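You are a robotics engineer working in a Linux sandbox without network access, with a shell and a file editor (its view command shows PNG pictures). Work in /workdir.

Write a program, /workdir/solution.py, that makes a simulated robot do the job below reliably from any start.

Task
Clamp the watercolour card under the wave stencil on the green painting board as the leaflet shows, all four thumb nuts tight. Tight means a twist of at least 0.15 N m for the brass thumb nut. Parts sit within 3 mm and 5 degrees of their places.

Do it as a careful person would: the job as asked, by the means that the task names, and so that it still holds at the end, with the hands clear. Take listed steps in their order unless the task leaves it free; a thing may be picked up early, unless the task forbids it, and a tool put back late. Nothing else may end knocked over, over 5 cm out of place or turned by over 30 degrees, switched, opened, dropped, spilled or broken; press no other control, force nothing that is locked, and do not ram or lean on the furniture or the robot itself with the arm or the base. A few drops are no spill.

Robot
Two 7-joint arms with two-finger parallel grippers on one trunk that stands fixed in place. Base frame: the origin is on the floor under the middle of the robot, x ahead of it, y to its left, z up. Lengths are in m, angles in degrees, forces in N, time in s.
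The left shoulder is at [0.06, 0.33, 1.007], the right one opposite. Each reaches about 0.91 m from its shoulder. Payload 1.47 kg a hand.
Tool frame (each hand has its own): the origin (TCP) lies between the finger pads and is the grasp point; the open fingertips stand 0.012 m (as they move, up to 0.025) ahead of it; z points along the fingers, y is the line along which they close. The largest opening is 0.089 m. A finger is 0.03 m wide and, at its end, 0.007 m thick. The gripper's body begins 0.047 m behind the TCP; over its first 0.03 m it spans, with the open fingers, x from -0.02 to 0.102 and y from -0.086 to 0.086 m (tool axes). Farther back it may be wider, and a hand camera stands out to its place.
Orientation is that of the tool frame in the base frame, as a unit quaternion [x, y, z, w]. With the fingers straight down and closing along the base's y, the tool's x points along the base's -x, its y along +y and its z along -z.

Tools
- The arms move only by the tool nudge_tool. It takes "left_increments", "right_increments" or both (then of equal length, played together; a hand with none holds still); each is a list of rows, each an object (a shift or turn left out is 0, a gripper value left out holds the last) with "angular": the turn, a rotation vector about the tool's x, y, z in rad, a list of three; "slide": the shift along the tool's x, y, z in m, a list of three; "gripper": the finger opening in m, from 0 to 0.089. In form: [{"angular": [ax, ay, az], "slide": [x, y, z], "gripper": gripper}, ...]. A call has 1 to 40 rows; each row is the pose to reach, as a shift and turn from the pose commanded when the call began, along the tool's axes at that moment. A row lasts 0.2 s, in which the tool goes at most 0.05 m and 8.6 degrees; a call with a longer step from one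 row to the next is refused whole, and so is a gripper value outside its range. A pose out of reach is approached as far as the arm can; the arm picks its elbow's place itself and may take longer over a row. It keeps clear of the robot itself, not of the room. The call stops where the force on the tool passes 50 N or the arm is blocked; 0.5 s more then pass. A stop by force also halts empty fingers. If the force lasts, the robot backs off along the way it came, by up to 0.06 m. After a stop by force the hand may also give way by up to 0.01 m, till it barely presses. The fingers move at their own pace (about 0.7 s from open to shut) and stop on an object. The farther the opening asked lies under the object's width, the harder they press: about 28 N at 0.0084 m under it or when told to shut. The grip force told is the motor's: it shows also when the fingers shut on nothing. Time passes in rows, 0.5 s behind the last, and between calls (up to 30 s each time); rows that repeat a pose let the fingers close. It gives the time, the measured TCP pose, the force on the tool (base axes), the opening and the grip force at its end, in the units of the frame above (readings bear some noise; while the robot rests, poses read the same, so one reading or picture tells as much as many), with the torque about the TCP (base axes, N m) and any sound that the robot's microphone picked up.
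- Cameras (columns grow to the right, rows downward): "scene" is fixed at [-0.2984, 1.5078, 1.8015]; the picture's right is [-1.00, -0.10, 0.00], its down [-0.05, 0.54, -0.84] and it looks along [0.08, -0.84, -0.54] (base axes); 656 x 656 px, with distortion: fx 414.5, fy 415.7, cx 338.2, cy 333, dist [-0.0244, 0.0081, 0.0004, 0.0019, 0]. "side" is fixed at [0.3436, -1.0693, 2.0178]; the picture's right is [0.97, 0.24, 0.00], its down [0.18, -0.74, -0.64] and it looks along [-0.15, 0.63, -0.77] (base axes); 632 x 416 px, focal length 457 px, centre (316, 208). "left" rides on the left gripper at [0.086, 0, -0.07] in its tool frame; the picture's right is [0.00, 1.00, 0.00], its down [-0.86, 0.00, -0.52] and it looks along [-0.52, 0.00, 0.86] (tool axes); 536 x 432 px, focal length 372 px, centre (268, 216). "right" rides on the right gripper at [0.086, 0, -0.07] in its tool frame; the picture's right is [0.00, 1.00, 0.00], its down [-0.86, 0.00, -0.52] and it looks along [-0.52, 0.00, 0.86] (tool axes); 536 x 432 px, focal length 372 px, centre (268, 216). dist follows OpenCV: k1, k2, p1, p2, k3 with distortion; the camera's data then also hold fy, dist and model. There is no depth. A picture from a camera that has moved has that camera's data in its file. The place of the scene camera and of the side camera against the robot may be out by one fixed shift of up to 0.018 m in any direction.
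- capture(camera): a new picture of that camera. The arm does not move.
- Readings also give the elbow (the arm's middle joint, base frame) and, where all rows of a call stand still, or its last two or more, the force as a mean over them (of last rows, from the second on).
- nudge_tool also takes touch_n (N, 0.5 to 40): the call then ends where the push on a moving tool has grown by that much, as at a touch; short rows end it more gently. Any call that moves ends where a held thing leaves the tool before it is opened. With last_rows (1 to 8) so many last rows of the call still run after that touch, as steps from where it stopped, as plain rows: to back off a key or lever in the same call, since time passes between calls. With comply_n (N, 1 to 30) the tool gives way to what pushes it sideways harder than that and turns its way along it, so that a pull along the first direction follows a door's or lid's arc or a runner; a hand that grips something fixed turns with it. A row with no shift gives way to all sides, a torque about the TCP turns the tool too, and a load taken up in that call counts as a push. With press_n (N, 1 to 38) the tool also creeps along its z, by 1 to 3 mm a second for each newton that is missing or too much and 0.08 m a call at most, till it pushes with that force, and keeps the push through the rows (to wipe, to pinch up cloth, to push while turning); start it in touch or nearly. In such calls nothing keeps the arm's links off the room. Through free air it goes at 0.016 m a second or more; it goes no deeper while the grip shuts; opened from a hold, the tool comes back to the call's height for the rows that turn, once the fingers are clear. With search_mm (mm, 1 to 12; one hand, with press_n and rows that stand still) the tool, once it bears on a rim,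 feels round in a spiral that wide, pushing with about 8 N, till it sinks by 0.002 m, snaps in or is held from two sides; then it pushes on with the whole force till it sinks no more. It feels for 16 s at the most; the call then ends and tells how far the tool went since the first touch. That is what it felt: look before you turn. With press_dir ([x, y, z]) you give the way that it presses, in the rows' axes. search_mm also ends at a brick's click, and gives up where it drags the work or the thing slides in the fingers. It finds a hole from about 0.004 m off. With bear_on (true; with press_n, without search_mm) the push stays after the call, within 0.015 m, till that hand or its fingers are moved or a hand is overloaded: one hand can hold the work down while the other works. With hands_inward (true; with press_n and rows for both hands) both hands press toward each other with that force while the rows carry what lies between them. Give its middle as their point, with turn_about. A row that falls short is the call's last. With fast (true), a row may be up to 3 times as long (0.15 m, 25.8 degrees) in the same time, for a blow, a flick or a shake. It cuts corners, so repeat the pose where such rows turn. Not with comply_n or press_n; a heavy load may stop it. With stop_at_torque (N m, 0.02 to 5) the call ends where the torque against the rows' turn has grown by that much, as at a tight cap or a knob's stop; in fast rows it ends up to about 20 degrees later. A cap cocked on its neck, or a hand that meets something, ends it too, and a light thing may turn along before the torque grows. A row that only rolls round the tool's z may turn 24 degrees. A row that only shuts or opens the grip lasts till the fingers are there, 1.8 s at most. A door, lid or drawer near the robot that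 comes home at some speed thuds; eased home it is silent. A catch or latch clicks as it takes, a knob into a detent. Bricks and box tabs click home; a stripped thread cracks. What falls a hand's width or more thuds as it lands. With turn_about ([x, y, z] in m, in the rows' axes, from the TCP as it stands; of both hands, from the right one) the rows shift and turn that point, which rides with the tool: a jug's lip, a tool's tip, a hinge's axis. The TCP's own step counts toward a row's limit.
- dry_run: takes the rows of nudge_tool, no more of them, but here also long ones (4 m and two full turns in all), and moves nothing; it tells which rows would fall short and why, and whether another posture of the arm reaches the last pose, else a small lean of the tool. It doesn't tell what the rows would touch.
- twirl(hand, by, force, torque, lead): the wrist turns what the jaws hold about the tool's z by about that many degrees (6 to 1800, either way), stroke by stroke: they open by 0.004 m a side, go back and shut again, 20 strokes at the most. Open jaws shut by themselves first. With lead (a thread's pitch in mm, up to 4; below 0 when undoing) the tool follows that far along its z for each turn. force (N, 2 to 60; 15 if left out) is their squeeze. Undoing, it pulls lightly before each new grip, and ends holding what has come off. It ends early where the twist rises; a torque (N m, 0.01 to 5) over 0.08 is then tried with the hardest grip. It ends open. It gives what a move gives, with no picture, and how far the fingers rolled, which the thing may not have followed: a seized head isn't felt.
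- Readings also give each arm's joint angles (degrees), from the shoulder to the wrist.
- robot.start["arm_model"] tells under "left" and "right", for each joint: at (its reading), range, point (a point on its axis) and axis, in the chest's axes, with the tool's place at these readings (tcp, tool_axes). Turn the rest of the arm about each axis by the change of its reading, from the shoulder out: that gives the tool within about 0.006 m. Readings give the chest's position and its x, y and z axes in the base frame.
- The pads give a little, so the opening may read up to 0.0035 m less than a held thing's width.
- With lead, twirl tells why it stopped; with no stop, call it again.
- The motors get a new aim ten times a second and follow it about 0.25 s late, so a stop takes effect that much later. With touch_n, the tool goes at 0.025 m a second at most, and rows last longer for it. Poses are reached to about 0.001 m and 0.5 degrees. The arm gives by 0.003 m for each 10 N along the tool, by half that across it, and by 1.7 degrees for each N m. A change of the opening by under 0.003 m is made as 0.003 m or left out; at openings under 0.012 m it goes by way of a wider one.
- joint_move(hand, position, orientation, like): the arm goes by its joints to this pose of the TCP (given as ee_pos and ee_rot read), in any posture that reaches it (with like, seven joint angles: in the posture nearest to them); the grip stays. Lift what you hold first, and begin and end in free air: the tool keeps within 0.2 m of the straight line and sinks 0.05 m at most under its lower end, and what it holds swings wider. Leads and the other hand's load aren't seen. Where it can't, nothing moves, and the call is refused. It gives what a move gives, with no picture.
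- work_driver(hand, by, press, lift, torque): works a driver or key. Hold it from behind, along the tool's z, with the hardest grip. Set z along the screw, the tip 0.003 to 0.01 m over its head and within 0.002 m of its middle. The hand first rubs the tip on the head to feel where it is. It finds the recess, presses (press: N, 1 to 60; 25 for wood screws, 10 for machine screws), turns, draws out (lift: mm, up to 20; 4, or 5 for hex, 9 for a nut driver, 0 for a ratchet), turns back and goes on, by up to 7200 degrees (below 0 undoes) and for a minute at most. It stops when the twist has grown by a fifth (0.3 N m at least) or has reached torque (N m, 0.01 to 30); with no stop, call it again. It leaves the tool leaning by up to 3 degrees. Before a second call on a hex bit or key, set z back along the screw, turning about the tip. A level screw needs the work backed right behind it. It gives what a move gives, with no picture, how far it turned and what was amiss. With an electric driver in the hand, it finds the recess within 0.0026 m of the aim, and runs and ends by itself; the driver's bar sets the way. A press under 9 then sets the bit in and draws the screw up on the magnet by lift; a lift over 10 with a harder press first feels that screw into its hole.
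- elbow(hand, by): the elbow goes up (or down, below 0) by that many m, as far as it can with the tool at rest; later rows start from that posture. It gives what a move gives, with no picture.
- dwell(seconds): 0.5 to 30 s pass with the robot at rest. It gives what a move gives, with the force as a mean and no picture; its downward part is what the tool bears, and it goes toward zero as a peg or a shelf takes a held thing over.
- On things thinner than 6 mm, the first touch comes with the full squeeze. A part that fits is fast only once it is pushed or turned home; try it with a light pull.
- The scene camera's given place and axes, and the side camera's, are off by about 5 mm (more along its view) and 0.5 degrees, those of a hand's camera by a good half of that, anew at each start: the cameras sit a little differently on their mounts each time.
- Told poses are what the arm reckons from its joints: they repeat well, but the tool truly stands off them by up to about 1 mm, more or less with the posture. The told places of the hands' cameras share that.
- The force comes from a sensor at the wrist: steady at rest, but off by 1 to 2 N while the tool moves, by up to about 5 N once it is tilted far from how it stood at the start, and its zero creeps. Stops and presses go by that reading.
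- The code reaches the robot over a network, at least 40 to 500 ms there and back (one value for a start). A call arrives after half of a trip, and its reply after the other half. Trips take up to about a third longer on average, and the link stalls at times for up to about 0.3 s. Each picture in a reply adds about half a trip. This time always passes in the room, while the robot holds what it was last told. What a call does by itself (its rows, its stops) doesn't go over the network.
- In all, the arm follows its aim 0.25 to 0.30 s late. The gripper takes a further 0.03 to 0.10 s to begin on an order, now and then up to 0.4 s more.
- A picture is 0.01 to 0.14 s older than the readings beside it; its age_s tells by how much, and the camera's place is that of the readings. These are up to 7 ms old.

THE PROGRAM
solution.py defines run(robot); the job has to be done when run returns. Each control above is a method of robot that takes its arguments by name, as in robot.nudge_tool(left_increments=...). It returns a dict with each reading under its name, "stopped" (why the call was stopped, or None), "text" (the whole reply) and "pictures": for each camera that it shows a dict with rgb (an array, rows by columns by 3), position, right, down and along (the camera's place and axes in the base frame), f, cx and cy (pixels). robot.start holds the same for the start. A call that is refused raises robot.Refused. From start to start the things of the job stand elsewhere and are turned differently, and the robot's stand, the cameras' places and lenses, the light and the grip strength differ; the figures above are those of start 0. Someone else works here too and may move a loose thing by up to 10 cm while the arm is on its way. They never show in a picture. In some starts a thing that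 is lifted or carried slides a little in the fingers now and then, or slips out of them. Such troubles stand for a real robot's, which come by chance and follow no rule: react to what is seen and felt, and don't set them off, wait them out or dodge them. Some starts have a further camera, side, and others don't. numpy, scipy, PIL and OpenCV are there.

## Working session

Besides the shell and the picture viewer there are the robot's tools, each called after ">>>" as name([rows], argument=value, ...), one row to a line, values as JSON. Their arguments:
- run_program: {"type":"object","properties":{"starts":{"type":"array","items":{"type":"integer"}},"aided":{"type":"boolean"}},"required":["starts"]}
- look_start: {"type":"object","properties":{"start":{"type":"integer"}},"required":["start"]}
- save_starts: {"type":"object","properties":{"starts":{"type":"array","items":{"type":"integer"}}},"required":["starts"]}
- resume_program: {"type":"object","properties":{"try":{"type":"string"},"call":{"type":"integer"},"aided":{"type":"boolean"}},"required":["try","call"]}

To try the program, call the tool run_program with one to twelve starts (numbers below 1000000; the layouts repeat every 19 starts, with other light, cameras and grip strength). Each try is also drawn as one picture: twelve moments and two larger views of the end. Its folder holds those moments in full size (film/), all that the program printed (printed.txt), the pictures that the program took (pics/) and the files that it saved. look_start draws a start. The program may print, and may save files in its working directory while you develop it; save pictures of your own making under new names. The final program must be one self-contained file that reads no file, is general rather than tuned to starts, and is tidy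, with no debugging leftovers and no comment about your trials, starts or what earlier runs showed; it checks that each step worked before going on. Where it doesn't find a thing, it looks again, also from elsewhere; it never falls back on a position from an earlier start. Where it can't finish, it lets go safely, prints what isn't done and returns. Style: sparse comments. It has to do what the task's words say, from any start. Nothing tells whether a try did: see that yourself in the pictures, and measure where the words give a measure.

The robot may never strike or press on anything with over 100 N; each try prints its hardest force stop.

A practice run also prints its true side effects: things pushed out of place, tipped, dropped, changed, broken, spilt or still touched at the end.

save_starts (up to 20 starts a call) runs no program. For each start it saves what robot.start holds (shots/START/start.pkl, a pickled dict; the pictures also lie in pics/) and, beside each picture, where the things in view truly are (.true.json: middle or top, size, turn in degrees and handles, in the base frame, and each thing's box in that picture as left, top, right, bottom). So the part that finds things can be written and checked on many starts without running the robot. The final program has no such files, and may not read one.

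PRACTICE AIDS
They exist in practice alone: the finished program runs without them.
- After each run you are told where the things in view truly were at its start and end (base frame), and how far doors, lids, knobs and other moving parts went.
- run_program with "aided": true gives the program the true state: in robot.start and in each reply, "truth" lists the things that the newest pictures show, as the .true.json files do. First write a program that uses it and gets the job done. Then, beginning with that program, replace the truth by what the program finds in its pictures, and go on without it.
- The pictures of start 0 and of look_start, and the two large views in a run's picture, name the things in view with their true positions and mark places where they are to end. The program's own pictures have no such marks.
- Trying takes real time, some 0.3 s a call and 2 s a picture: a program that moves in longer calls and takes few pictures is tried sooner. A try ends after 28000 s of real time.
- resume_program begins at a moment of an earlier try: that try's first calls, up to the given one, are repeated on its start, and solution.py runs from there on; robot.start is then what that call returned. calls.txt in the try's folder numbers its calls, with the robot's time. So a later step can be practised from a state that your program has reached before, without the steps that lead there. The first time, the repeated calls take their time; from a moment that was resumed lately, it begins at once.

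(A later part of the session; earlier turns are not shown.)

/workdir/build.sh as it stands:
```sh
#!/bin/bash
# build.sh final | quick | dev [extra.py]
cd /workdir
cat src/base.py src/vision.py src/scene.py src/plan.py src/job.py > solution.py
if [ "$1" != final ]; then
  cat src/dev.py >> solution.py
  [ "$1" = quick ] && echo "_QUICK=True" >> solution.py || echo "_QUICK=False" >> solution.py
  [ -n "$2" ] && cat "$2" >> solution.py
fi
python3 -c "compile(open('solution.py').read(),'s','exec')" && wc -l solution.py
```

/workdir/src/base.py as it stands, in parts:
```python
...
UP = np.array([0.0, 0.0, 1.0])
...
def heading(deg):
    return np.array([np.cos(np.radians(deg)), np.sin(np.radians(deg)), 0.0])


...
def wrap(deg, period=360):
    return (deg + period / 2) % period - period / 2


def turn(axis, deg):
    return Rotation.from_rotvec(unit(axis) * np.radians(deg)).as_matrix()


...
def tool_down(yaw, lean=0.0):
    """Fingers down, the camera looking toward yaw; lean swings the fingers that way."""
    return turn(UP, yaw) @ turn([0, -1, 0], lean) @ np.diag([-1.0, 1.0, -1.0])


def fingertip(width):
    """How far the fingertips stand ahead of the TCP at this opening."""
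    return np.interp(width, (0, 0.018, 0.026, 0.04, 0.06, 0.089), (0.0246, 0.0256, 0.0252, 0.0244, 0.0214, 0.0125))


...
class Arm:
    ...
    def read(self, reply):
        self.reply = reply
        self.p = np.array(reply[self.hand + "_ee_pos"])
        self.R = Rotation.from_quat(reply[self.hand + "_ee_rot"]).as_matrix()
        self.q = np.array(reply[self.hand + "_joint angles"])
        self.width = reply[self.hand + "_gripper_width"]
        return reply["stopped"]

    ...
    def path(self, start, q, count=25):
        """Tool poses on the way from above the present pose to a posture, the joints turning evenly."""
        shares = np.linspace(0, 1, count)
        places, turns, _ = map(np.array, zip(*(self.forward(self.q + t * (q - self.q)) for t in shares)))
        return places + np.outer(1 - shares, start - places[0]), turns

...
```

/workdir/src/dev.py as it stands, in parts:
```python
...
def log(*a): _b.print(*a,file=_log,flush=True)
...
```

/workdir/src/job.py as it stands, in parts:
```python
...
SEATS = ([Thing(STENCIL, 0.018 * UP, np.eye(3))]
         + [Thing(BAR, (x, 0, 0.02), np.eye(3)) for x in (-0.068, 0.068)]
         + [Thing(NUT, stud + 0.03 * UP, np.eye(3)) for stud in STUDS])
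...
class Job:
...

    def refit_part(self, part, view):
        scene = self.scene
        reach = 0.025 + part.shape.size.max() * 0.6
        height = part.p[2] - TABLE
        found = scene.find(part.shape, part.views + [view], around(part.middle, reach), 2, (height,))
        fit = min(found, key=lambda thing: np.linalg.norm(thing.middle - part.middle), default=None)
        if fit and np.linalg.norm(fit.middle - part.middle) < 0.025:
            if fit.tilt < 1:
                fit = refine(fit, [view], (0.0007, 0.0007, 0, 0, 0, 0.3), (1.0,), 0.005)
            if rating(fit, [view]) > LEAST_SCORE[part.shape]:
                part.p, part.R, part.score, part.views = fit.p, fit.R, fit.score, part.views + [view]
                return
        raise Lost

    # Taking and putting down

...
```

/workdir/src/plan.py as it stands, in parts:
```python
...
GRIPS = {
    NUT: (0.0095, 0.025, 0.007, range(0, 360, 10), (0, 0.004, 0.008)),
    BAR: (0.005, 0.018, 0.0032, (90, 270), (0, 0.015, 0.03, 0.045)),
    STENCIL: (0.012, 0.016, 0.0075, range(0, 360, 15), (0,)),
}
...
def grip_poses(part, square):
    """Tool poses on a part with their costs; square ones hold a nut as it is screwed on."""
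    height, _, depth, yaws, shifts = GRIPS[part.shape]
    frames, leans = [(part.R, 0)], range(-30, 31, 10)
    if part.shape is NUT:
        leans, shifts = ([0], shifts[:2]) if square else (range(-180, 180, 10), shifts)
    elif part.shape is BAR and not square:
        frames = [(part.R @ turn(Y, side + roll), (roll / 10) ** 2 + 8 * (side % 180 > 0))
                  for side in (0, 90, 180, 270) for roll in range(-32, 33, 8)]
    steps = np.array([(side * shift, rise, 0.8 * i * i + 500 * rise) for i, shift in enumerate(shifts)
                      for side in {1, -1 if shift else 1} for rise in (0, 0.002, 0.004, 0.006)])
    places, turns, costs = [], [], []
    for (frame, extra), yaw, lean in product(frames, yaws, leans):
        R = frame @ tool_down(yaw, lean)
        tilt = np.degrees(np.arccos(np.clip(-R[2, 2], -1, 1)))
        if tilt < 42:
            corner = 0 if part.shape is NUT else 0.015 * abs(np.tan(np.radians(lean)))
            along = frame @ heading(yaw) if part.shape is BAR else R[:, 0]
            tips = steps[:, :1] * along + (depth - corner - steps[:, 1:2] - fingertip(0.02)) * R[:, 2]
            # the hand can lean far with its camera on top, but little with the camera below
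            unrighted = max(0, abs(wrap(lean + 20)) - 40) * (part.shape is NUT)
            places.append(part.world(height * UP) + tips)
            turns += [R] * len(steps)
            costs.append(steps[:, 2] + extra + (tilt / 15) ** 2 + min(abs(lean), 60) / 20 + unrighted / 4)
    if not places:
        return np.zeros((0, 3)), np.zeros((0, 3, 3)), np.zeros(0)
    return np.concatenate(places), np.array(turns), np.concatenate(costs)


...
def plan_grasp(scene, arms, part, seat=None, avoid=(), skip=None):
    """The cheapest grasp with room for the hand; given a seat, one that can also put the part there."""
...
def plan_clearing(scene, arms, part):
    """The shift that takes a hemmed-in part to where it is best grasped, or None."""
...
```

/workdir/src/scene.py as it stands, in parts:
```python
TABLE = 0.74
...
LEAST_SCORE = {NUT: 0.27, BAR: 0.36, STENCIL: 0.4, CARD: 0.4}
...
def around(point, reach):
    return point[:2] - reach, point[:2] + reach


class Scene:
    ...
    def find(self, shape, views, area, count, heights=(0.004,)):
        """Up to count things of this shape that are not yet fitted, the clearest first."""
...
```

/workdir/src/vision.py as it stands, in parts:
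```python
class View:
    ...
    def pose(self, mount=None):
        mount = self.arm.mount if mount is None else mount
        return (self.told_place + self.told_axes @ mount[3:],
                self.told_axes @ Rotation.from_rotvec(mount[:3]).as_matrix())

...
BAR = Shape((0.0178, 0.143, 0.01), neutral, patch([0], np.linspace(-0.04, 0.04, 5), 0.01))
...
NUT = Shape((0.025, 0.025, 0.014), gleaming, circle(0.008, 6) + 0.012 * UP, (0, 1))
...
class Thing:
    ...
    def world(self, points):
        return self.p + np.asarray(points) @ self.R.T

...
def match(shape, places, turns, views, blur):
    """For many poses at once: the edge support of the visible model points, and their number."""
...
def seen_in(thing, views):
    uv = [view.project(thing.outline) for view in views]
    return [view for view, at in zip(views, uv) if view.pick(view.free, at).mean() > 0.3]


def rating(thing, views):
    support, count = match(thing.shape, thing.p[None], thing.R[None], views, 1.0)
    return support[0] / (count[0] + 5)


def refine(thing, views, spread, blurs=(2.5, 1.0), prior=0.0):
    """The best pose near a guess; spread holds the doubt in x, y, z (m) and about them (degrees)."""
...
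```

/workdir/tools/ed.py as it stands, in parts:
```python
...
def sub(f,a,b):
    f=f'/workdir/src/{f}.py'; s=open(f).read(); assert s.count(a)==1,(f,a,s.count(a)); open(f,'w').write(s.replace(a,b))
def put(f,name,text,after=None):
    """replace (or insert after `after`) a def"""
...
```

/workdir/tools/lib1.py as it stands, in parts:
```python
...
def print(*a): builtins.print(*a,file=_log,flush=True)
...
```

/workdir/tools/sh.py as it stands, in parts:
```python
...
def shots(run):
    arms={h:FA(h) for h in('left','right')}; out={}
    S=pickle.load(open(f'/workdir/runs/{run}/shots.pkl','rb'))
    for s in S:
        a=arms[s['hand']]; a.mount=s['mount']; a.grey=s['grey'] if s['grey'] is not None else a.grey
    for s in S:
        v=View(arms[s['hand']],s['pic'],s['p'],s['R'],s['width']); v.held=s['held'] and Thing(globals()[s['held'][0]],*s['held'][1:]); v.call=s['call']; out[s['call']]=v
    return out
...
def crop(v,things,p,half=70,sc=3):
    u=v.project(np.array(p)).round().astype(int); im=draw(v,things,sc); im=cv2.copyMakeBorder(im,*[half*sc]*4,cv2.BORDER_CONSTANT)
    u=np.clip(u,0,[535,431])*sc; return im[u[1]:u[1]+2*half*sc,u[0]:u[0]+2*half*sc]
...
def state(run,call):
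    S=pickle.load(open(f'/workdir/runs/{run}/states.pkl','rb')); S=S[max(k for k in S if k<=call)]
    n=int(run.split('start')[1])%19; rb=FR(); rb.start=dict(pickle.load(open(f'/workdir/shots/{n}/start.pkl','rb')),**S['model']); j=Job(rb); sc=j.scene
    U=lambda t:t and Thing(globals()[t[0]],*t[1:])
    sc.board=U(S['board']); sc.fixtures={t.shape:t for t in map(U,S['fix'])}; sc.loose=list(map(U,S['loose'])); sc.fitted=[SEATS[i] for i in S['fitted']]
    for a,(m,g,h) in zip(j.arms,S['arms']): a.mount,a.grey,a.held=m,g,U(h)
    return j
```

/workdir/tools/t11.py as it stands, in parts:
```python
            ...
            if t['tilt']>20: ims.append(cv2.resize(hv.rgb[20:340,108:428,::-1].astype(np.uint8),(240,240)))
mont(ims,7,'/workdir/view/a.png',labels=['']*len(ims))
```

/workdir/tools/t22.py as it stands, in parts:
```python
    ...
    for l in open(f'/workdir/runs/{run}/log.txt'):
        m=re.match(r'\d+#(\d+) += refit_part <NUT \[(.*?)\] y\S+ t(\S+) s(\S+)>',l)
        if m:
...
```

```bash
cd /workdir/runs && python3 - <<'E'
import glob,re,collections
rows=[]
for d in sorted(glob.glob('02[3-9]_*')+glob.glob('03*')):
    try: L=open(d+'/log.txt').read().splitlines()
    except: continue
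    last=None
    for i,l in enumerate(L):
        if 'refit_part <BAR' in l: last=l
        elif 'refit_part <' in l: last=None
        if 'note_hold' in l and last:
            t=L[i-1]
            j=i-1
            while j>0 and "rows ['touch_n']" not in L[j]: j-=1
            t=L[j]
            m=re.search(r'<BAR \[\s*([-\d.]+)\s+([-\d.]+)\s+([-\d.]+)\s*\] y([-\d.]+) t([-\d.]+)',last)
            n=re.search(r'\[\s*([-\d.]+)\s+([-\d.]+)\s+([-\d.]+)\s*\] R\(y(-?\d+) t(\d+)\).* w([\d.]+)',t)
            dz=float(n[3])-float(m[3])
            ok='True' in l
            if dz>29.5 or not ok: rows.append((d,int(d.split('start')[1])%19,ok,round(dz,1),'bart',m[5],'toolt',n[5],'w',n[6]))
for r in rows: print(*r)
E
```

```text
026_start88 12 True 30.0 bart 9.7 toolt 11 w 35.9
026_start90 14 False 30.8 bart 8.6 toolt 9 w 36.0
026_start90 14 True 29.8 bart 0.0 toolt 10 w 36.0
026_start91 15 True 29.7 bart 6.6 toolt 8 w 36.0
026_start91 15 False 34.9 bart 0.0 toolt 10 w 25.7
026_start91 15 True 30.1 bart 0.0 toolt 10 w 25.2
026_start94 18 False 27.5 bart 0.0 toolt 0 w 30.0
026_start95 0 True 29.7 bart 0.0 toolt 10 w 35.9
026_start96 1 False 27.8 bart 0.0 toolt 0 w 36.0
027_start90 14 False 33.3 bart 8.8 toolt 9 w 36.0
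027_start90 14 True 29.7 bart 0.0 toolt 10 w 36.0
027_start93 17 True 31.1 bart 33.8 toolt 11 w 36.0
027_start93 17 True 30.7 bart 52.2 toolt 3 w 35.6
027_start93 17 True 30.1 bart 32.7 toolt 1 w 36.0
031_start100 5 False 36.9 bart 0.0 toolt 8 w 36.0
031_start101 6 True 29.6 bart 26.5 toolt 26 w 25.5
031_start109 14 True 29.7 bart 0.0 toolt 10 w 35.6
031_start110 15 True 29.8 bart 5.8 toolt 6 w 36.1
031_start110 15 False 29.8 bart 31.4 toolt 15 w 36.1
032_start104 9 False 26.6 bart 0.0 toolt 0 w 36.0
032_start107 12 True 30.0 bart 9.2 toolt 11 w 35.8
032_start112 17 False 30.3 bart 30.8 toolt 15 w 36.0
032_start112 17 True 29.7 bart 0.0 toolt 10 w 35.6
032_start115 1 False 27.5 bart 0.0 toolt 0 w 36.0
032_start117 3 True 29.8 bart 0.0 toolt 10 w 35.7
032_start119 5 False 33.3 bart 0.0 toolt 8 w 36.0
032_start119 5 False 32.7 bart 1.1 toolt 9 w 36.0
032_start119 5 False 33.4 bart 1.3 toolt 9 w 36.0
032_start119 5 False 32.5 bart 0.7 toolt 9 w 36.0
032_start119 5 False 33.9 bart 0.0 toolt 8 w 36.0
032_start119 5 False 34.0 bart 1.2 toolt 9 w 36.0
032_start119 5 False 33.2 bart 1.7 toolt 10 w 36.0
032_start119 5 False 31.9 bart 0.0 toolt 16 w 25.6
```

```bash
cd /workdir && SKIP="= follow.*\]$\|raise_elbow" tools/lg 032_start119 230 300 170 | head -30; for r in 032_start117; do tools/lg $r 0 99999 150 | grep -n "refit_part\|pick_up\|survey\|note_hold\|set_down\| <NUT\| <BAR" | head -70; done
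```

```text
236#126 = refit_board <BOARD [704.1 -53.5 740. ] y81.9 t0.0 s0.82>
236#126 = check_seated <STENCIL [704.7 -54.6 757.9] y81.8 t0.0 s0.64>
236#126 = plan_drag [-75. 20. 0.]
250#133 = refit_part <STENCIL [704.4 -56.3 758.1] y81.8 t0.2 s0.66> 0.66
257#135 = rows [touch_n] right [704.5 -55.9 788. ] R(y-173 t0) F[0.3 0. 0. ] w34.1 J3 5 J7 18 
258#136 = note_hold True <STENCIL [ 0.1 -0. 29.9] y-75.1 t180.0 s0.66> w16.0
262#137 = rows [touch_n] right [632.9 -38.6 789.8] R(y-173 t1) F[ 5.2 -1.6 0.7] w16.0 J3 6 J7 24 
270#142 = refit_board <BOARD [634.3 -40.7 740. ] y82.0 t0.0 s0.82>
270#142 > fit_part (<BAR [-68. 0. 20.] y0.0 t0.0 s0.00>)
270#142 > pick_up (<BAR [ 607.6 -211.2 744.1] y70.9 t9.5 s0.63> <BAR [-68. 0. 20.] y0.0 t0.0 s0.00>)
277#147 = refit_part <BAR [ 607.7 -211.1 744.4] y70.7 t9.8 s0.65> 0.73
287#149 = rows [touch_n] right [ 607.7 -205.4 777.8] R(y-19 t9) F[ 0. -0.5 0.2] w35.6 J3 13 J7 -131 r15 TOUCH
299#157 ! refit_part Lost line 1305
299#157 ! pick_up Lost line 1305
299#157 ! fit_part Lost line 1305
299#157 > survey ()
7: <BAR [ 668.4 -176.4 748. ] y77.9 t0.0 s0.65>
8: <BAR [ 679.2 -125.5 748. ] y78.0 t0.0 s0.65>
9: <NUT [ 534.3 -268.2 740. ] y0.0 t0.0 s0.65>
10: <NUT [ 712.3 -272.3 748. ] y0.0 t0.0 s0.64>
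11: <NUT [ 566.8 -167.3 742.1] y-0.2 t18.3 s0.59>
12: <NUT [731.1 -56.9 740. ] y0.0 t0.0 s0.58>
22:218#105 > pick_up (<STENCIL [624. 324.9 755.9] y90.0 t0.7 s0.78> <STENCIL [ 0. 0. 18.] y0.0 t0.0 s0.00>)
23:226#110 = refit_part <STENCIL [623.8 324.9 755.9] y90.1 t0.2 s0.83> 0.83
25:236#113 = note_hold True <STENCIL [-0.5 -0. 29.8] y149.9 t180.0 s0.83> w16.1
34:267#132 = refit_part <STENCIL [675.7 96.2 758.1] y170.0 t0.4 s0.69> 0.69
36:275#135 = note_hold True <STENCIL [-0.4 -0. 29.5] y-90.5 t180.0 s0.69> w16.1
40:284#141 > pick_up (<BAR [ 679.2 -125.5 748. ] y78.0 t0.0 s0.65> <BAR [-68. 0. 20.] y0.0 t0.0 s0.00>)
41:298#147 = refit_part <BAR [ 680.5 -124.7 748. ] y78.0 t0.0 s0.73> 0.73
43:311#150 = note_hold True <BAR [-14. 0. 32.7] y90.0 t170.1 s0.73> w18.0
44:312#152 = refit_held <BAR [-14.5 0.3 33. ] y89.9 t170.4 s0.44> pitch -9.6
45:327#158 = refit_held <BAR [-11.5 2.2 32. ] y90.1 t170.3 s0.63> pitch -9.7
48:330#160 > lower_over_studs (left <BAR [-68. 0. 20.] y0.0 t0.0 s0.00> [709.7 106.7 789.6] R(y-100 t10))
51:343#168 = check_seated <BAR [709.3 89.2 760.5] y170.6 t0.0 s0.77>
53:343#168 > pick_up (<BAR [ 668.4 -176.4 748. ] y77.9 t0.0 s0.65> <BAR [68. 0. 20.] y0.0 t0.0 s0.00>)
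54:358#176 = refit_part <BAR [ 668.1 -176.5 748. ] y77.9 t0.0 s0.82> 0.82
56:372#179 = note_hold True <BAR [-0.6 0. 27.7] y-90.0 t180.0 s0.82> w18.0
57:373#181 = refit_held <BAR [-0.5 0.8 28. ] y-90.1 t179.0 s0.58> pitch 1.0
58:378#184 = refit_held <BAR [-1. 0.8 27.5] y-90.0 t179.6 s0.63> pitch 0.4
61:381#186 > lower_over_studs (right <BAR [68. 0. 20.] y0.0 t0.0 s0.00> [572.2 112.4 787.5] R(y-100 t0))
64:396#194 = check_seated <BAR [572.6 111.1 760.7] y169.9 t0.0 s0.68>
66:396#194 > pick_up (<NUT [ 566.8 -167.3 742.1] y-0.2 t18.3 s0.59> <NUT [-68. -52. 30.] y0.0 t0.0 s0.00>)
67:417#203 ! refit_part Lost line 1305
68:417#203 ! pick_up Lost line 1305
70:417#203 > survey ()
74: <NUT [ 533.9 -268.2 740. ] y0.0 t0.0 s0.69>
75: <NUT [ 712.3 -272.1 748. ] y0.0 t0.0 s0.68>
76: <NUT [730.1 -57. 740. ] y0.0 t0.0 s0.66>
77: <NUT [ 566.7 -167.1 742. ] y2.1 t18.5 s0.55>
80: <BAR [709.1 88.6 760. ] y170.3 t0.0 s0.00>
81: <BAR [575.1 111.5 760. ] y170.3 t0.0 s0.00>
83:476#241 > pick_up (<NUT [ 533.9 -268.2 740. ] y0.0 t0.0 s0.69> None)
84:507#249 = refit_part <NUT [ 534.6 -268.3 740. ] y0.0 t0.0 s0.70> 0.70
86:514#252 = note_hold True <NUT [-0.2 -0. 28.3] y90.0 t180.0 s0.70> w25.7
87:516#254 = refit_held <NUT [ 0.6 0.7 27.7] y90.0 t177.4 s0.58> pitch -2.6
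89:516#254 > set_down (right <NUT [-68. -52. 30.] y0.0 t0.0 s0.00>)
91:528#260 > pick_up (<NUT [633.7 50.8 760. ] y170.3 t0.0 s0.50> <NUT [-68. -52. 30.] y0.0 t0.0 s0.00>)
92:543#268 = refit_part <NUT [636.2 51.7 760. ] y-0.0 t0.0 s0.62> 0.62
94:550#271 = note_hold True <NUT [-0.6 -0. 27.9] y90.0 t179.8 s0.62> w24.8
95:552#273 = refit_held <NUT [-0.5 0.1 27.9] y90.0 t176.8 s0.58> pitch -3.2
96:559#276 = refit_held <NUT [-2.6 1.2 27.2] y90.0 t176.9 s0.57> pitch -3.1
103:577#284 > tighten (left <NUT [-68. -52. 30.] y0.0 t0.0 s0.00>)
107:721#292 = check_seated <NUT [719.2 141.4 770.3] y170.4 t0.0 s0.62>
109:721#292 > pick_up (<NUT [ 566.7 -167.1 742. ] y2.1 t18.5 s0.55> <NUT [-68. 52. 30.] y0.0 t0.0 s0.00>)
110:730#297 ! refit_part Lost line 1305
111:730#297 ! pick_up Lost line 1305
113:730#297 > survey ()
117: <NUT [ 712.4 -272.1 748. ] y0.0 t0.0 s0.61>
118: <NUT [731.3 -57.1 740. ] y0.0 t0.0 s0.58>
119: <NUT [ 566.7 -167.3 742.1] y-0.2 t18.6 s0.57>
122: <BAR [710.4 88.8 760. ] y170.4 t0.0 s0.00>
123: <BAR [576.3 111.5 760. ] y170.4 t0.0 s0.00>
124: <NUT [719. 140.1 770. ] y170.4 t0.0 s0.00>
126:788#335 > pick_up (<NUT [ 566.7 -167.3 742.1] y-0.2 t18.6 s0.57> <NUT [-68. 52. 30.] y0.0 t0.0 s0.00>)
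127:824#339 ! refit_part Lost line 1305
128:824#339 ! pick_up Lost line 1305
130:824#339 > survey ()
134: <NUT [ 712.3 -272.3 748. ] y0.0 t0.0 s0.67>
135: <NUT [ 566.7 -167.6 742.1] y-0.2 t18.7 s0.61>
136: <NUT [730.8 -57. 740. ] y0.0 t0.0 s0.57>
139: <BAR [710.4 88.9 760. ] y170.4 t0.0 s0.00>
140: <BAR [576.3 111.5 760. ] y170.4 t0.0 s0.00>
141: <NUT [719.1 140.2 770. ] y170.4 t0.0 s0.00>
143:884#380 > pick_up (<NUT [ 566.7 -167.6 742.1] y-0.2 t18.7 s0.61> <NUT [-68. 52. 30.] y0.0 t0.0 s0.00>)
144:912#385 = refit_part <NUT [ 559.9 -166.6 741.5] y1.2 t18.3 s0.47> 0.38
145:912#385 > pick_up (<NUT [ 559.9 -166.6 741.5] y1.2 t18.3 s0.47>)
```

```bash
cd /workdir && cat tools/off.py | head -40; tools/lg 032_start117 880 1000 150 | head -40; grep -i "nut" runs/032_start117/printed.txt | head; ls runs/032_start117 runs/032_start117/pics | head -20
```

```text
import sys,time; sys.path.insert(0,'/workdir/tools')
from ds import *; from mont import mont
exec(open('/workdir/src/base.py').read()+open('/workdir/src/vision.py').read()+open('/workdir/src/scene.py').read()+open('/workdir/src/plan.py').read()+open('/workdir/src/job.py').read())
np.set_printoptions(suppress=True,linewidth=220,precision=4)
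class FA:
    def __init__(s,h): s.hand=h; s.mount=np.zeros(6); s.grey=np.ones(3,np.float32)
def views(d):
    arms={h:FA(h) for h in('left','right')}; V=[]
    for s in d['shots']:
        v=View(arms[s['hand']],s['pic'],s['p'],s['R'],s['width']); v.tag=s['tag']; V.append(v)
    for a in arms.values():
        px=np.concatenate([v.rgb[::4,::4][v.free[::4,::4]>0] for v in V if v.arm is a and v.tag=='survey'])
        g=np.median(px,0)
        for k in range(3):
            c=px/g; g=np.median(px[(c.max(1)<1.15*c.min(1))&(abs(np.log(c.mean(1)+1e-3))<.35)],0)
        a.grey=g.astype(np.float32)
    return arms,V
def sel(V,h,*tags): return [v for v in V if v.arm.hand==h and v.tag in tags]
def draw(v,things,sc=1):
    im=cv2.resize(v.rgb[...,::-1].astype(np.uint8),None,fx=sc,fy=sc,interpolation=cv2.INTER_CUBIC)
    for t in things:
        P=t.world(t.shape.edge[:,0]); ray=v.pose()[0]-P
        vis=np.maximum((t.shape.edge[:,2]@t.R.T*ray).sum(1),(t.shape.edge[:,3]@t.R.T*ray).sum(1))>0
        for u in v.project(P)[vis]: cv2.circle(im,tuple(np.round(((u+.5)*sc-.5)*16).astype(int).tolist()),16,(255,0,255),-1,cv2.LINE_AA,4)
    return im
def calibrated(d):
    arms,V=views(d); cal=pickle.load(open('/workdir/view/cal.pkl','rb'))
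    for h in arms: arms[h].mount=cal[d['n'],h]
    return arms,V
def near(T,p): return min(T,key=lambda t:np.linalg.norm(np.array(t['centre'])-p))
AREA=((.35,-.65),(1.0,.5))
884#380 = take_stock <LEAFLET [857.4 -30. 740. ] y-87.5 t63.0 s0.00>
 <REST [652.7 324.8 740. ] y-90.0 t0.0 s0.56>
 <PLATE [ 665.3 -190. 740. ] y78.0 t0.0 s0.70>
 <NUT [ 712.3 -272.3 748. ] y0.0 t0.0 s0.67>
 <NUT [ 566.7 -167.6 742.1] y-0.2 t18.7 s0.61>
 <NUT [730.8 -57. 740. ] y0.0 t0.0 s0.57>
 <BOARD [643.4 100.2 740. ] y170.4 t0.0 s0.72>
 <STENCIL [643.4 100.2 758. ] y170.4 t0.0 s0.00>
 <BAR [710.4 88.9 760. ] y170.4 t0.0 s0.00>
 <BAR [576.3 111.5 760. ] y170.4 t0.0 s0.00>
 <NUT [719.1 140.2 770. ] y170.4 t0.0 s0.00>
884#380 > fit_part (<NUT [-68. 52. 30.] y0.0 t0.0 s0.00>)
884#380 > pick_up (<NUT [ 566.7 -167.6 742.1] y-0.2 t18.7 s0.61> <NUT [-68. 52. 30.] y0.0 t0.0 s0.00>)
912#385 = refit_part <NUT [ 559.9 -166.6 741.5] y1.2 t18.3 s0.47> 0.38
912#385 > pick_up (<NUT [ 559.9 -166.6 741.5] y1.2 t18.3 s0.47>)
932#394 = refit_part <NUT [ 566.2 -167.7 741.9] y1.6 t16.4 s0.55> 0.61
941#398 = refit_part <NUT [ 565.9 -167.7 741.6] y1.5 t15.5 s0.58> 0.68
952#400 = rows [touch_n] right [ 560.9 -168.7 772.9] R(y131 t9) F[-0.9 -0.1 -0.1] w42.8 J3 -8 J7 58 
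953#401 = note_hold True <NUT [ 1.6 -0. 31.8] y90.0 t169.9 s0.58> w26.0
955#403 = refit_held <NUT [ 1.4 0.1 30.9] y90.0 t168.3 s0.59> pitch -11.7
955#403 = line_up None right [ 560.8 -168.9 823.7] R(y131 t9) F[-0.9 0.1 -0.6] w26.0 J3 -10 J7 60 
955#403 > set_down (right <NUT [-68. 52. 30.] y0.0 t0.0 s0.00>)
964#407 = rows [touch_n] right [639.5 48.1 790.9] R(y140 t12) F[-0.7 0. 1.7] w26.0 J3 -0 J7 65 
966#409 > pick_up (<NUT [635. 50.9 760. ] y170.4 t0.0 s0.50> <NUT [-68. 52. 30.] y0.0 t0.0 s0.00>)
982#416 = refit_part <NUT [638.4 51.9 760. ] y-0.0 t0.0 s0.63> 0.63
988#418 = rows [touch_n] left [638.5 51.9 788.1] R(y-180 t0) F[ 0.2 -0.1 0.3] w42.8 J3 -0 J7 26 
989#419 = note_hold True <NUT [ 0. -0. 28.2] y90.0 t180.0 s0.63> w26.0
991#421 = refit_held <NUT [ 0.1 0.3 27.9] y90.0 t177.1 s0.60> pitch -2.9
997#424 = refit_held <NUT [-2. 1.6 27.4] y90.0 t177.6 s0.57> pitch -2.4
997#424 = refit_board <BOARD [642.7 101.3 740. ] y170.4 t0.0 s0.55>
1000#426 = line_up ([698.6 39.2 797.4] R(y-49 t0)) left [698.8 40.3 808.4] R(y-49 t0) F[ 0.3 0.2 -0.2] w26.0 J3 -21 J7 148 
1000#426 > start_thread (left [698.6 39.2 797.4] R(y-49 t0))
runs/032_start117:
calls.txt
film
film.png
log.txt
pics
printed.txt
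shots.pkl
solution.py
states.pkl

runs/032_start117/pics:
000_left.json
000_left.png
000_right.json
000_right.png
000_scene.json
000_scene.png
000_side.json
000_side.png
```

```bash
cd /workdir && ./build.sh final && cat > /tmp/a.py <<'E'
import sys; sys.path.insert(0,'/workdir/tools')
from sh import *
S=shots('032_start117')
ims=[]
for c in (203,297,339,385):
    j=state('032_start117',c); sc=j.scene
    nut=min((t for t in sc.loose if t.shape is NUT),key=lambda t:np.linalg.norm(t.p-[0.5667,-0.167,0.742]))
    v=S[c]
    print(c,r(nut),'rating',rating(nut,[v]), 'cam',(v.pose()[0]*1e3).round(), v.arm.hand)
    f=sc.find(NUT,[v],around(nut.middle,0.04),2,(nut.p[2]-TABLE,))
    print([r(t) for t in f])
    ims.append(crop(v,[nut]+f,nut.middle,70,3))
cv2.imwrite('view/a.png',np.hstack(ims))
E
python3 /tmp/a.py
```

```text
1766 solution.py
203 <[ 566.8 -167.3  742.1] y-0.2 t18.3 s0.59> rating 0.19232901130034608 cam [ 603. -176.  923.] left
['<[ 567.5 -166.8  740.9] y-0.6 t9.9 s0.60>']
297 <[ 566.7 -167.1  742. ] y2.1 t18.5 s0.55> rating 0.19449733962398116 cam [ 603. -174.  922.] left
['<[ 567.6 -166.9  741. ] y-0.8 t12.1 s0.61>']
339 <[ 566.7 -167.3  742.1] y-0.2 t18.6 s0.57> rating 0.1883755590445438 cam [ 603. -177.  923.] left
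['<[ 567.6 -166.8  741. ] y-0.7 t10.7 s0.59>']
385 <[ 566.7 -167.6  742.1] y-0.2 t18.7 s0.61> rating 0.17464576806553664 cam [ 602. -174.  923.] left
['<[ 567.8 -167.2  741.1] y-0.7 t11.1 s0.61>']
```

View /workdir/view/a.png

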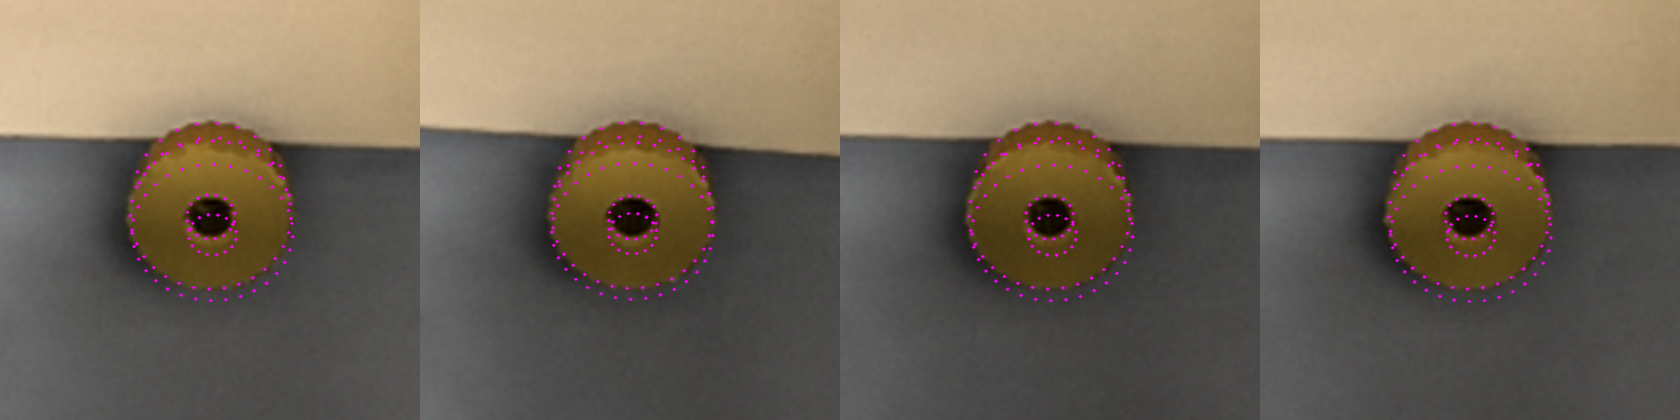

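```bash
cd /workdir && cat tools/ed.py && cat > /tmp/a.py <<'E'
import sys,re,glob; sys.path.insert(0,'/workdir/tools')
from sh import *
# all first looks at tilted loose parts in runs 031/032
for d in sorted(glob.glob('/workdir/runs/03[12]_*')):
    run=d.split('/')[-1]; L=open(d+'/log.txt').read().splitlines(); S=None
    for i,l in enumerate(L):
        m=re.match(r'\d+#(\d+) +> pick_up \(<(NUT|BAR) \[\s*([-\d.]+)\s+([-\d.]+)\s+([-\d.]+)\s*\] y[-\d.]+ t([\d.]+)',l)
        if not m or float(m[6])<2: continue
        nx=next((k for k in L[i+1:i+6] if 'refit_part' in k),None)
        if not nx: continue
        c=int(re.match(r'\d+#(\d+)',nx)[1]); S=S or shots(run)
        j=state(run,int(m[1])); sc=j.scene; p=np.array([float(m[k]) for k in(3,4,5)])/1e3
        part=min(sc.loose,key=lambda t:np.linalg.norm(t.p-p))
        if np.linalg.norm(part.p-p)>0.001: continue
        sv=[v for k,v in S.items() if k<c and abs(v.p[2]-1.06)<0.004][-9:]
        v=S[c]; views=seen_in(part,sv)+[v]
        f=sc.find(part.shape,views,around(part.middle,0.025+part.shape.size.max()*.6),2,(part.p[2]-TABLE,))
        f=min(f,key=lambda t:np.linalg.norm(t.middle-part.middle),default=None)
        if f is None: print(run,c,'none'); continue
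        g=refine(f,[v],(0.001,0.001,0.001,1,1,0.3),(2.0,1.0),0.005)
        print(run,c,v.arm.hand,m[2],r(f),'%.2f'%rating(f,[v]),'->',((g.middle-f.middle)*1e3).round(1),'t%.1f s%.2f'%(g.tilt,g.score),flush=True)
E
timeout 550 python3 /tmp/a.py
```

```text
import re
def sub(f,a,b):
    f=f'/workdir/src/{f}.py'; s=open(f).read(); assert s.count(a)==1,(f,a,s.count(a)); open(f,'w').write(s.replace(a,b))
def put(f,name,text,after=None):
    """replace (or insert after `after`) a def"""
    f=f'/workdir/src/{f}.py'; s=open(f).read(); text=text.strip('\n')+'\n'
    m=re.search(r'^( *)def %s\(.*?\n(?=\n*(?:\1\S|\S)|\n*\Z)'%(after or name),s,re.S|re.M) if 0 else None
    L=s.split('\n'); i=[k for k,l in enumerate(L) if re.match(r' *def %s\('%(after or name),l)]; assert len(i)==1,(name,i); i=i[0]
    ind=len(L[i])-len(L[i].lstrip()); j=i+1
    while j<len(L) and (not L[j].strip() or len(L[j])-len(L[j].lstrip())>ind): j+=1
    while not L[j-1].strip(): j-=1
    new=text.rstrip('\n').split('\n') if text.strip() else []
    gap=['']*(1 if ind else 2)
    L=L[:j]+gap+new+L[j:] if after else (L[:i]+new+L[j:] if new else L[:i-len(gap)]+L[j:])
    open(f,'w').write('\n'.join(L))
031_start100 199 right BAR <[ 606.4 -209.8  746.1] y70.7 t8.3 s0.75> 0.77 -> [ 0.2 -0.4 -0.6] t8.2 s0.82
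031_start101 155 right BAR <[ 496.9 -120.5  744.2] y102.7 t24.8 s0.57> 0.72 -> [-0.1 -0.4 -0.3] t24.9 s0.78
031_start103 226 right NUT <[ 602.4 -312.3  741.3] y-0.0 t15.4 s0.66> 0.64 -> [-0.1  0.   0.3] t15.4 s0.65
031_start104 605 right NUT <[ 504.4 -269.1  748. ] y-0.4 t53.2 s0.47> 0.68 -> [ 0.1  0.  -0.1] t53.1 s0.68
031_start104 670 right NUT <[ 576.4 -116.6  758.5] y-24.9 t152.0 s0.45> 0.57 -> [ 0.2  0.1 -0.3] t151.9 s0.61Traceback (most recent call last):
  File "/tmp/a.py", line 13, in <module>
    part=min(sc.loose,key=lambda t:np.linalg.norm(t.p-p))
ValueError: min() iterable argument is empty
```

```bash
cd /workdir && sed -i 's/    part=min(sc.loose,key=lambda t:np.linalg.norm(t.p-p))/    if not sc.loose: continue\n        part=min(sc.loose,key=lambda t:np.linalg.norm(t.p-p))/' /tmp/a.py && timeout 570 python3 /tmp/a.py 2>&1 | tail -n +6
```

```text
031_start106 150 right BAR <[ 477.8 -117.5  740.7] y-6.1 t18.9 s0.69> 0.75 -> [-0.   0.1  0.2] t18.3 s0.77
031_start106 448 left NUT <[693.3 215.3 775.8] y9.6 t147.1 s0.33> 0.25 -> [ 0.6  0.6 -0.1] t147.6 s0.28
031_start106 489 left NUT <[695.6 211.3 757.7] y0.3 t2.6 s0.51> 0.35 -> [-0.7 -0.1  0.2] t2.6 s0.38
031_start108 151 right BAR <[ 481.5 -253.7  745.2] y83.2 t4.8 s0.67> 0.79 -> [-0.1 -0.1  0. ] t4.8 s0.79
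031_start109 382 right NUT <[ 685.7 -274.6  745.6] y-3.0 t41.7 s0.51> 0.64 -> [ 0.  -0.1  0.1] t41.7 s0.65
031_start110 217 right BAR <[ 495.1 -165.   745.9] y152.0 t5.4 s0.65> 0.69 -> [-0.  -0.1  0.1] t5.6 s0.69
031_start110 295 right BAR <[ 636.1 -308.4  744.5] y90.2 t31.4 s0.61> 0.62 -> [-0.1  0.1  0.3] t31.5 s0.65
031_start110 581 right NUT <[ 612.9 -124.3  748.5] y2.3 t58.0 s0.42> 0.43 -> [-0.3 -0.6  0.1] t58.0 s0.47
032_start102 808 right NUT <[ 657.5 -372.3  747.7] y-3.9 t53.5 s0.46> 0.62 -> [-0.2 -0.   0.1] t53.7 s0.63
032_start102 858 right NUT <[ 612.8 -190.5  744.5] y-2.3 t41.2 s0.46> 0.59 -> [ 0.2 -0.1 -0.2] t41.2 s0.61
032_start102 906 right NUT <[ 806.  -206.7  740.1] y-1.3 t14.5 s0.54> 0.66 -> [ 0.1 -0.1  0.3] t14.6 s0.66
032_start104 340 right NUT <[ 505.  -269.   747.3] y-6.8 t48.3 s0.43> 0.53 -> [-0.  -0.1 -0.1] t48.5 s0.53
032_start107 131 right BAR <[ 481.9 -134.4  745.3] y99.2 t4.1 s0.69> 0.79 -> [-0.1  0.1  0.2] t4.3 s0.81
032_start107 154 right BAR <[ 652.5 -118.5  745.6] y105.2 t9.4 s0.64> 0.64 -> [-0.  -0.3  0.3] t9.5 s0.68
032_start108 134 right BAR <[ 481.6 -253.5  745.2] y83.4 t4.1 s0.67> 0.79 -> [ 0.1 -0.   0.3] t4.3 s0.79
032_start108 156 right BAR <[ 593.2 -178.4  748. ] y119.0 t0.0 s0.69> 0.73 -> [-0.  -0.  -0.1] t0.1 s0.74
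032_start112 174 right BAR <[538.4 -82.7 743.9] y95.4 t30.6 s0.51> 0.66 -> [-0.3 -0.1  0.3] t31.1 s0.68
032_start113 290 right NUT <[ 627.1 -360.5  747.2] y0.6 t47.2 s0.50> 0.72 -> [-0.1 -0.1  0.1] t47.3 s0.72
032_start114 292 right NUT <[ 704.6 -265.2  744.7] y-1.5 t39.2 s0.51> 0.62 -> [0.1 0.1 0.1] t39.1 s0.63
032_start114 349 right NUT <[ 508.1 -262.8  746.5] y10.9 t49.7 s0.43> 0.60 -> [ 0.3 -0.1 -0.3] t49.9 s0.60
032_start115 347 right NUT <[ 527.  -374.8  744.8] y2.6 t41.9 s0.48> 0.72 -> [ 0.  -0.  -0.1] t42.0 s0.72
032_start115 398 right NUT <[ 434.  -377.   752.9] y69.6 t90.3 s0.48> 0.56 -> [-0.2 -0.  -0.1] t90.7 s0.56
032_start116 261 right NUT <[ 510.8 -360.8  740.9] y0.2 t13.0 s0.67> 0.65 -> [0.1 0.  0.1] t13.1 s0.66
032_start117 203 left NUT <[ 567.2 -167.3  742.1] y-0.2 t20.2 s0.52> 0.21 -> [ 2.3 -0.1 -0.1] t19.4 s0.59
032_start117 297 left NUT <[ 566.9 -167.1  741.9] y-0.2 t19.1 s0.50> 0.21 -> [ 2.1 -0.2 -0. ] t18.5 s0.61
032_start117 339 left NUT <[ 567.1 -167.3  742.2] y-0.2 t20.2 s0.50> 0.20 -> [ 2.4 -0.1  0. ] t19.3 s0.57
032_start117 385 left NUT <[ 559.9 -166.6  741.5] y1.2 t18.3 s0.47> 0.38 -> [ 1.5 -0.2 -0.3] t18.5 s0.53
032_start118 230 right NUT <[ 626.2 -269.   747.6] y0.4 t2.9 s0.69> 0.70 -> [ 0.   0.2 -0.1] t3.2 s0.71
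032_start119 147 right BAR <[ 607.7 -211.2  744.4] y70.7 t9.9 s0.65> 0.73 -> [0.  0.2 0.7] t10.1 s0.79
```

```bash
cd /workdir && python3 - <<'E'
import sys; sys.path.insert(0,'tools')
from ed import *
put('job','refit_part','''
    def refit_part(self, part, view):
        """Find the part again in a close view, if need be without the earlier ones."""
        area = around(part.middle, 0.025 + part.shape.size.max() * 0.6)
        for views in (part.views + [view], [view]):
            found = self.scene.find(part.shape, views, area, 2, (part.p[2] - TABLE,))
            fit = min(found, key=lambda thing: np.linalg.norm(thing.middle - part.middle), default=None)
            if fit and np.linalg.norm(fit.middle - part.middle) < 0.025:
                loose = fit.tilt > 1
                fit = refine(fit, [view], (0.001, 0.001, 0.001 * loose, loose, loose, 0.3), (2.0, 1.0), 0.005)
                if fit.score > LEAST_SCORE[part.shape]:
                    part.p, part.R, part.score, part.views = fit.p, fit.R, fit.score, views
                    return
        raise Lost
''')
sub('plan','''    frames, leans = [(part.R, 0)], range(-30, 31, 10)
''','''    frames, leans = [(part.R, 0, 0)], range(-30, 31, 10)
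''')
sub('plan','''        frames = [(part.R @ turn(Y, side + roll), (roll / 10) ** 2 + 8 * (side % 180 > 0))
''','''        frames = [(part.R @ turn(Y, side + roll), roll, (roll / 10) ** 2 + 8 * (side % 180 > 0))
''')
sub('plan','''    steps = np.array([(side * shift, rise, 0.8 * i * i + 500 * rise) for i, shift in enumerate(shifts)
                      for side in {1, -1 if shift else 1} for rise in (0, 0.002, 0.004, 0.006)])
    places, turns, costs = [], [], []
    for (frame, extra), yaw, lean in product(frames, yaws, leans):
''','''    shifts = np.array([(side * shift, rise, 0.8 * i * i + 500 * rise) for i, shift in enumerate(shifts)
                       for side in {1, -1 if shift else 1} for rise in (0, 0.002, 0.004, 0.006)])
    places, turns, costs = [], [], []
    for (frame, roll, extra), yaw, lean in product(frames, yaws, leans):
        bites = part.shape.size[2] - height + depth - shifts[:, 1] - width / 2 * abs(np.sin(np.radians(roll)))
        steps = shifts[bites > 0.0033]
''')
sub('plan','''    height, _, depth, yaws, shifts = GRIPS[part.shape]''','''    height, width, depth, yaws, shifts = GRIPS[part.shape]''')
E
sed -n '/^def grip_poses/,/^def seat_pose/p' src/plan.py
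```

```text
def grip_poses(part, square):
    """Tool poses on a part with their costs; square ones hold a nut as it is screwed on."""
    height, width, depth, yaws, shifts = GRIPS[part.shape]
    frames, leans = [(part.R, 0, 0)], range(-30, 31, 10)
    if part.shape is NUT:
        leans, shifts = ([0], shifts[:2]) if square else (range(-180, 180, 10), shifts)
    elif part.shape is BAR and not square:
        frames = [(part.R @ turn(Y, side + roll), roll, (roll / 10) ** 2 + 8 * (side % 180 > 0))
                  for side in (0, 90, 180, 270) for roll in range(-32, 33, 8)]
    shifts = np.array([(side * shift, rise, 0.8 * i * i + 500 * rise) for i, shift in enumerate(shifts)
                       for side in {1, -1 if shift else 1} for rise in (0, 0.002, 0.004, 0.006)])
    places, turns, costs = [], [], []
    for (frame, roll, extra), yaw, lean in product(frames, yaws, leans):
        bites = part.shape.size[2] - height + depth - shifts[:, 1] - width / 2 * abs(np.sin(np.radians(roll)))
        steps = shifts[bites > 0.0033]
        R = frame @ tool_down(yaw, lean)
        tilt = np.degrees(np.arccos(np.clip(-R[2, 2], -1, 1)))
        if tilt < 42:
            corner = 0 if part.shape is NUT else 0.015 * abs(np.tan(np.radians(lean)))
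            along = frame @ heading(yaw) if part.shape is BAR else R[:, 0]
            tips = steps[:, :1] * along + (depth - corner - steps[:, 1:2] - fingertip(0.02)) * R[:, 2]
            # the hand can lean far with its camera on top, but little with the camera below
            unrighted = max(0, abs(wrap(lean + 20)) - 40) * (part.shape is NUT)
            places.append(part.world(height * UP) + tips)
            turns += [R] * len(steps)
            costs.append(steps[:, 2] + extra + (tilt / 15) ** 2 + min(abs(lean), 60) / 20 + unrighted / 4)
    if not places:
        return np.zeros((0, 3)), np.zeros((0, 3, 3)), np.zeros(0)
    return np.concatenate(places), np.array(turns), np.concatenate(costs)


def seat_pose(scene, arm, held, seat, spare=0.0):
```

```bash
cd /workdir && python3 - <<'E'
import sys; sys.path.insert(0,'tools')
from ed import *
put('plan','grip_poses','''
def grip_poses(part, square):
    """Tool poses on a part with their costs; square ones hold a nut as it is screwed on."""
    height, width, depth, yaws, shifts = GRIPS[part.shape]
    frames, leans = [(0, 0)], range(-30, 31, 10)
    if part.shape is NUT:
        leans, shifts = ([0], shifts[:2]) if square else (range(-180, 180, 10), shifts)
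    elif part.shape is BAR and not square:
        frames = product((0, 90, 180, 270), range(-32, 33, 8))
    offsets = np.array([(side * shift, rise, 0.8 * i * i + 500 * rise) for i, shift in enumerate(shifts)
                        for side in {1, -1 if shift else 1} for rise in (0, 0.002, 0.004, 0.006)])
    places, turns, costs = [], [], []
    for (face, roll), yaw, lean in product(frames, yaws, leans):
        frame = part.R @ turn(Y, face + roll)
        R = frame @ tool_down(yaw, lean)
        tilt = np.degrees(np.arccos(np.clip(-R[2, 2], -1, 1)))
        if tilt < 42:
            steps, along, corner = offsets, R[:, 0], 0.015 * abs(np.tan(np.radians(lean))) * (part.shape is not NUT)
            if part.shape is BAR:
                # both pads have to reach well down its sides
                steps = offsets[offsets[:, 1] + width / 2 * abs(np.sin(np.radians(roll))) < 0.0049]
                along = frame @ heading(yaw)
            tips = steps[:, :1] * along + (depth - corner - steps[:, 1:2] - fingertip(0.02)) * R[:, 2]
            # the hand can lean far with its camera on top, but little with the camera below
            unrighted = max(0, abs(wrap(lean + 20)) - 40) * (part.shape is NUT)
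            askew = (roll / 10) ** 2 + 8 * (face % 180 > 0) + (tilt / 15) ** 2 + min(abs(lean), 60) / 20
            places.append(part.world(height * UP) + tips)
            turns += [R] * len(steps)
            costs.append(steps[:, 2] + askew + unrighted / 4)
    if not places:
        return np.zeros((0, 3)), np.zeros((0, 3, 3)), np.zeros(0)
    return np.concatenate(places), np.array(turns), np.concatenate(costs)
''')
E
cat > /tmp/b.py <<'E'
import sys,re,glob; sys.path.insert(0,'/workdir/tools')
from sh import *
seen=set()
for d in sorted(glob.glob('/workdir/runs/03[12]_*')+glob.glob('/workdir/runs/027_*'),key=lambda d:int(d.split('start')[1])%19):
    run=d.split('/')[-1]; n=int(run.split('start')[1])
    for l in open(d+'/log.txt').read().splitlines():
        m=re.match(r'\d+#(\d+) +> fit_part \(<BAR',l)
        if not m: continue
        try: j=state(run,int(m[1]))
        except Exception as e: continue
        sc=j.scene; bars=[t for t in sc.loose if t.shape is BAR]
        seat=SEATS[len(sc.fitted)] if len(sc.fitted)<3 else None
        key=(n%19,tuple(sorted((round(b.p[0]*50),round(b.p[1]*50)) for b in bars)))
        if seat is None or key in seen: continue
        seen.add(key)
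        out=[]
        for b in bars:
            a,c=plan_grasp(sc,j.arms,b,seat),plan_grasp(sc,j.arms,b,None)
            s=f"t{b.tilt:.0f} seat {a.cost if a else -1:.1f} free {c.cost if c else -1:.1f} o{c.opening if c else 0:.3f}"
            if c is None or c.cost>5: s+=' clear '+str(plan_clearing(sc,j.arms,b))
            out.append(s)
        print(n%19,run,m[1],' | '.join(out),flush=True)
E
timeout 570 python3 /tmp/b.py
```

```text
0 032_start114 123 t0 seat 1.9 free 1.9 o0.036 | t0 seat 1.8 free 1.8 o0.036
0 032_start114 148 t0 seat 2.8 free 1.9 o0.036
1 032_start115 130 t0 seat 2.6 free 2.6 o0.036 | t0 seat 2.4 free 2.4 o0.036
1 032_start115 157 t0 seat 2.6 free 2.6 o0.036
1 032_start115 203 t0 seat 2.6 free 2.6 o0.036
2 032_start116 148 t0 seat 2.6 free 2.6 o0.036 | t0 seat 1.9 free 1.9 o0.036
2 032_start116 173 t0 seat 1.8 free 1.8 o0.036
3 032_start117 141 t0 seat 6.7 free 2.1 o0.036 | t0 seat 5.2 free 2.2 o0.036
3 032_start117 168 t0 seat 2.1 free 2.1 o0.036
4 032_start118 128 t0 seat 1.8 free 1.8 o0.036 | t0 seat 1.8 free 1.8 o0.036
4 032_start118 152 t0 seat 2.2 free 1.8 o0.036
5 032_start119 142 t0 seat 11.0 free 11.0 o0.026 clear [-0.02  0.    0.  ] | t9 seat 3.3 free 3.3 o0.036
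5 032_start119 194 t0 seat 11.1 free 11.1 o0.026 clear [-0.02  0.    0.  ] | t0 seat 1.8 free 1.8 o0.036
5 032_start119 219 t0 seat 11.1 free 11.1 o0.026 clear [-0.02  0.    0.  ]
5 031_start100 194 t0 seat 11.0 free 11.0 o0.026 clear [-0.02  0.    0.  ] | t7 seat 2.2 free 2.2 o0.036
5 031_start100 269 t0 seat 1.9 free 1.9 o0.036
6 031_start101 125 t0 seat 1.8 free 1.8 o0.036 | t25 seat 9.4 free 5.6 o0.036 clear [-0.02  0.    0.  ]
6 031_start101 150 t25 seat 9.4 free 5.6 o0.036 clear [-0.02  0.    0.  ]
7 032_start102 681 t0 seat 2.1 free 2.1 o0.036 | t0 seat 2.6 free 2.6 o0.036
7 032_start102 703 t0 seat 2.6 free 2.6 o0.036
8 031_start103 144 t0 seat 2.4 free 2.4 o0.036 | t0 seat 1.9 free 1.9 o0.036
8 031_start103 171 t0 seat 2.4 free 2.4 o0.036
9 031_start104 127 t0 seat 1.9 free 1.9 o0.036 | t0 seat 1.8 free 1.8 o0.036
9 031_start104 153 t0 seat 1.9 free 1.9 o0.036
9 031_start104 199 t0 seat 1.9 free 1.9 o0.036
9 032_start104 205 t0 seat 1.9 free 1.9 o0.036
10 031_start105 158 t0 seat 1.6 free 1.6 o0.036 | t0 seat 1.8 free 1.8 o0.036
10 031_start105 185 t0 seat 1.8 free 1.8 o0.036
11 031_start106 121 t0 seat 2.4 free 2.4 o0.036 | t24 seat 10.2 free 5.5 o0.036 clear [-0.0173 -0.01    0.    ]
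11 031_start106 145 t24 seat 14.1 free 5.5 o0.036 clear [-0.0173 -0.01    0.    ]
12 032_start107 123 t9 seat 3.5 free 3.5 o0.036 | t4 seat 1.7 free 1.7 o0.036
12 032_start107 149 t9 seat 3.9 free 3.5 o0.036
13 032_start108 127 t2 seat 3.0 free 3.0 o0.036 | t4 seat 1.6 free 1.6 o0.036
13 032_start108 151 t2 seat 3.0 free 3.0 o0.036
14 031_start109 148 t0 seat 1.9 free 1.9 o0.036 | t0 seat 1.8 free 1.8 o0.036
14 031_start109 174 t0 seat 3.3 free 1.9 o0.036
15 031_start110 210 t0 seat 5.6 free 5.6 o0.026 clear [-0.0173 -0.01    0.    ] | t4 seat 3.5 free 3.5 o0.036
15 031_start110 237 t0 seat 6.4 free 5.6 o0.026 clear [-0.0173 -0.01    0.    ]
15 031_start110 287 t30 seat -1.0 free 7.4 o0.030 clear [-0.0173 -0.01    0.    ]
15 031_start110 341 t0 seat 3.4 free 2.6 o0.036
16 031_start111 125 t0 seat 2.1 free 2.1 o0.036 | t0 seat 2.0 free 2.0 o0.036
16 031_start111 150 t0 seat 2.1 free 2.1 o0.036
17 032_start112 144 t0 seat 2.7 free 2.7 o0.036 | t29 seat -1.0 free 11.0 o0.026 clear [-0.0173  0.01    0.    ]
17 032_start112 169 t29 seat -1.0 free 11.0 o0.026 clear [-0.0173  0.01    0.    ]
17 032_start112 251 t0 seat 3.3 free 2.0 o0.036
17 027_start93 135 t0 seat 2.7 free 2.7 o0.036 | t31 seat -1.0 free 7.4 o0.030 clear [-0.0173  0.01    0.    ]
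17 027_start93 234 t69 seat -1.0 free 12.6 o0.036 clear [-0.01    0.0173  0.    ]
18 032_start113 124 t0 seat 2.8 free 2.8 o0.030 | t0 seat 2.3 free 2.3 o0.036
18 032_start113 149 t0 seat 2.8 free 2.8 o0.030
18 027_start94 126 t0 seat 2.8 free 2.8 o0.030 | t0 seat 2.3 free 2.3 o0.036
18 027_start94 150 t0 seat 2.8 free 2.8 o0.030
```

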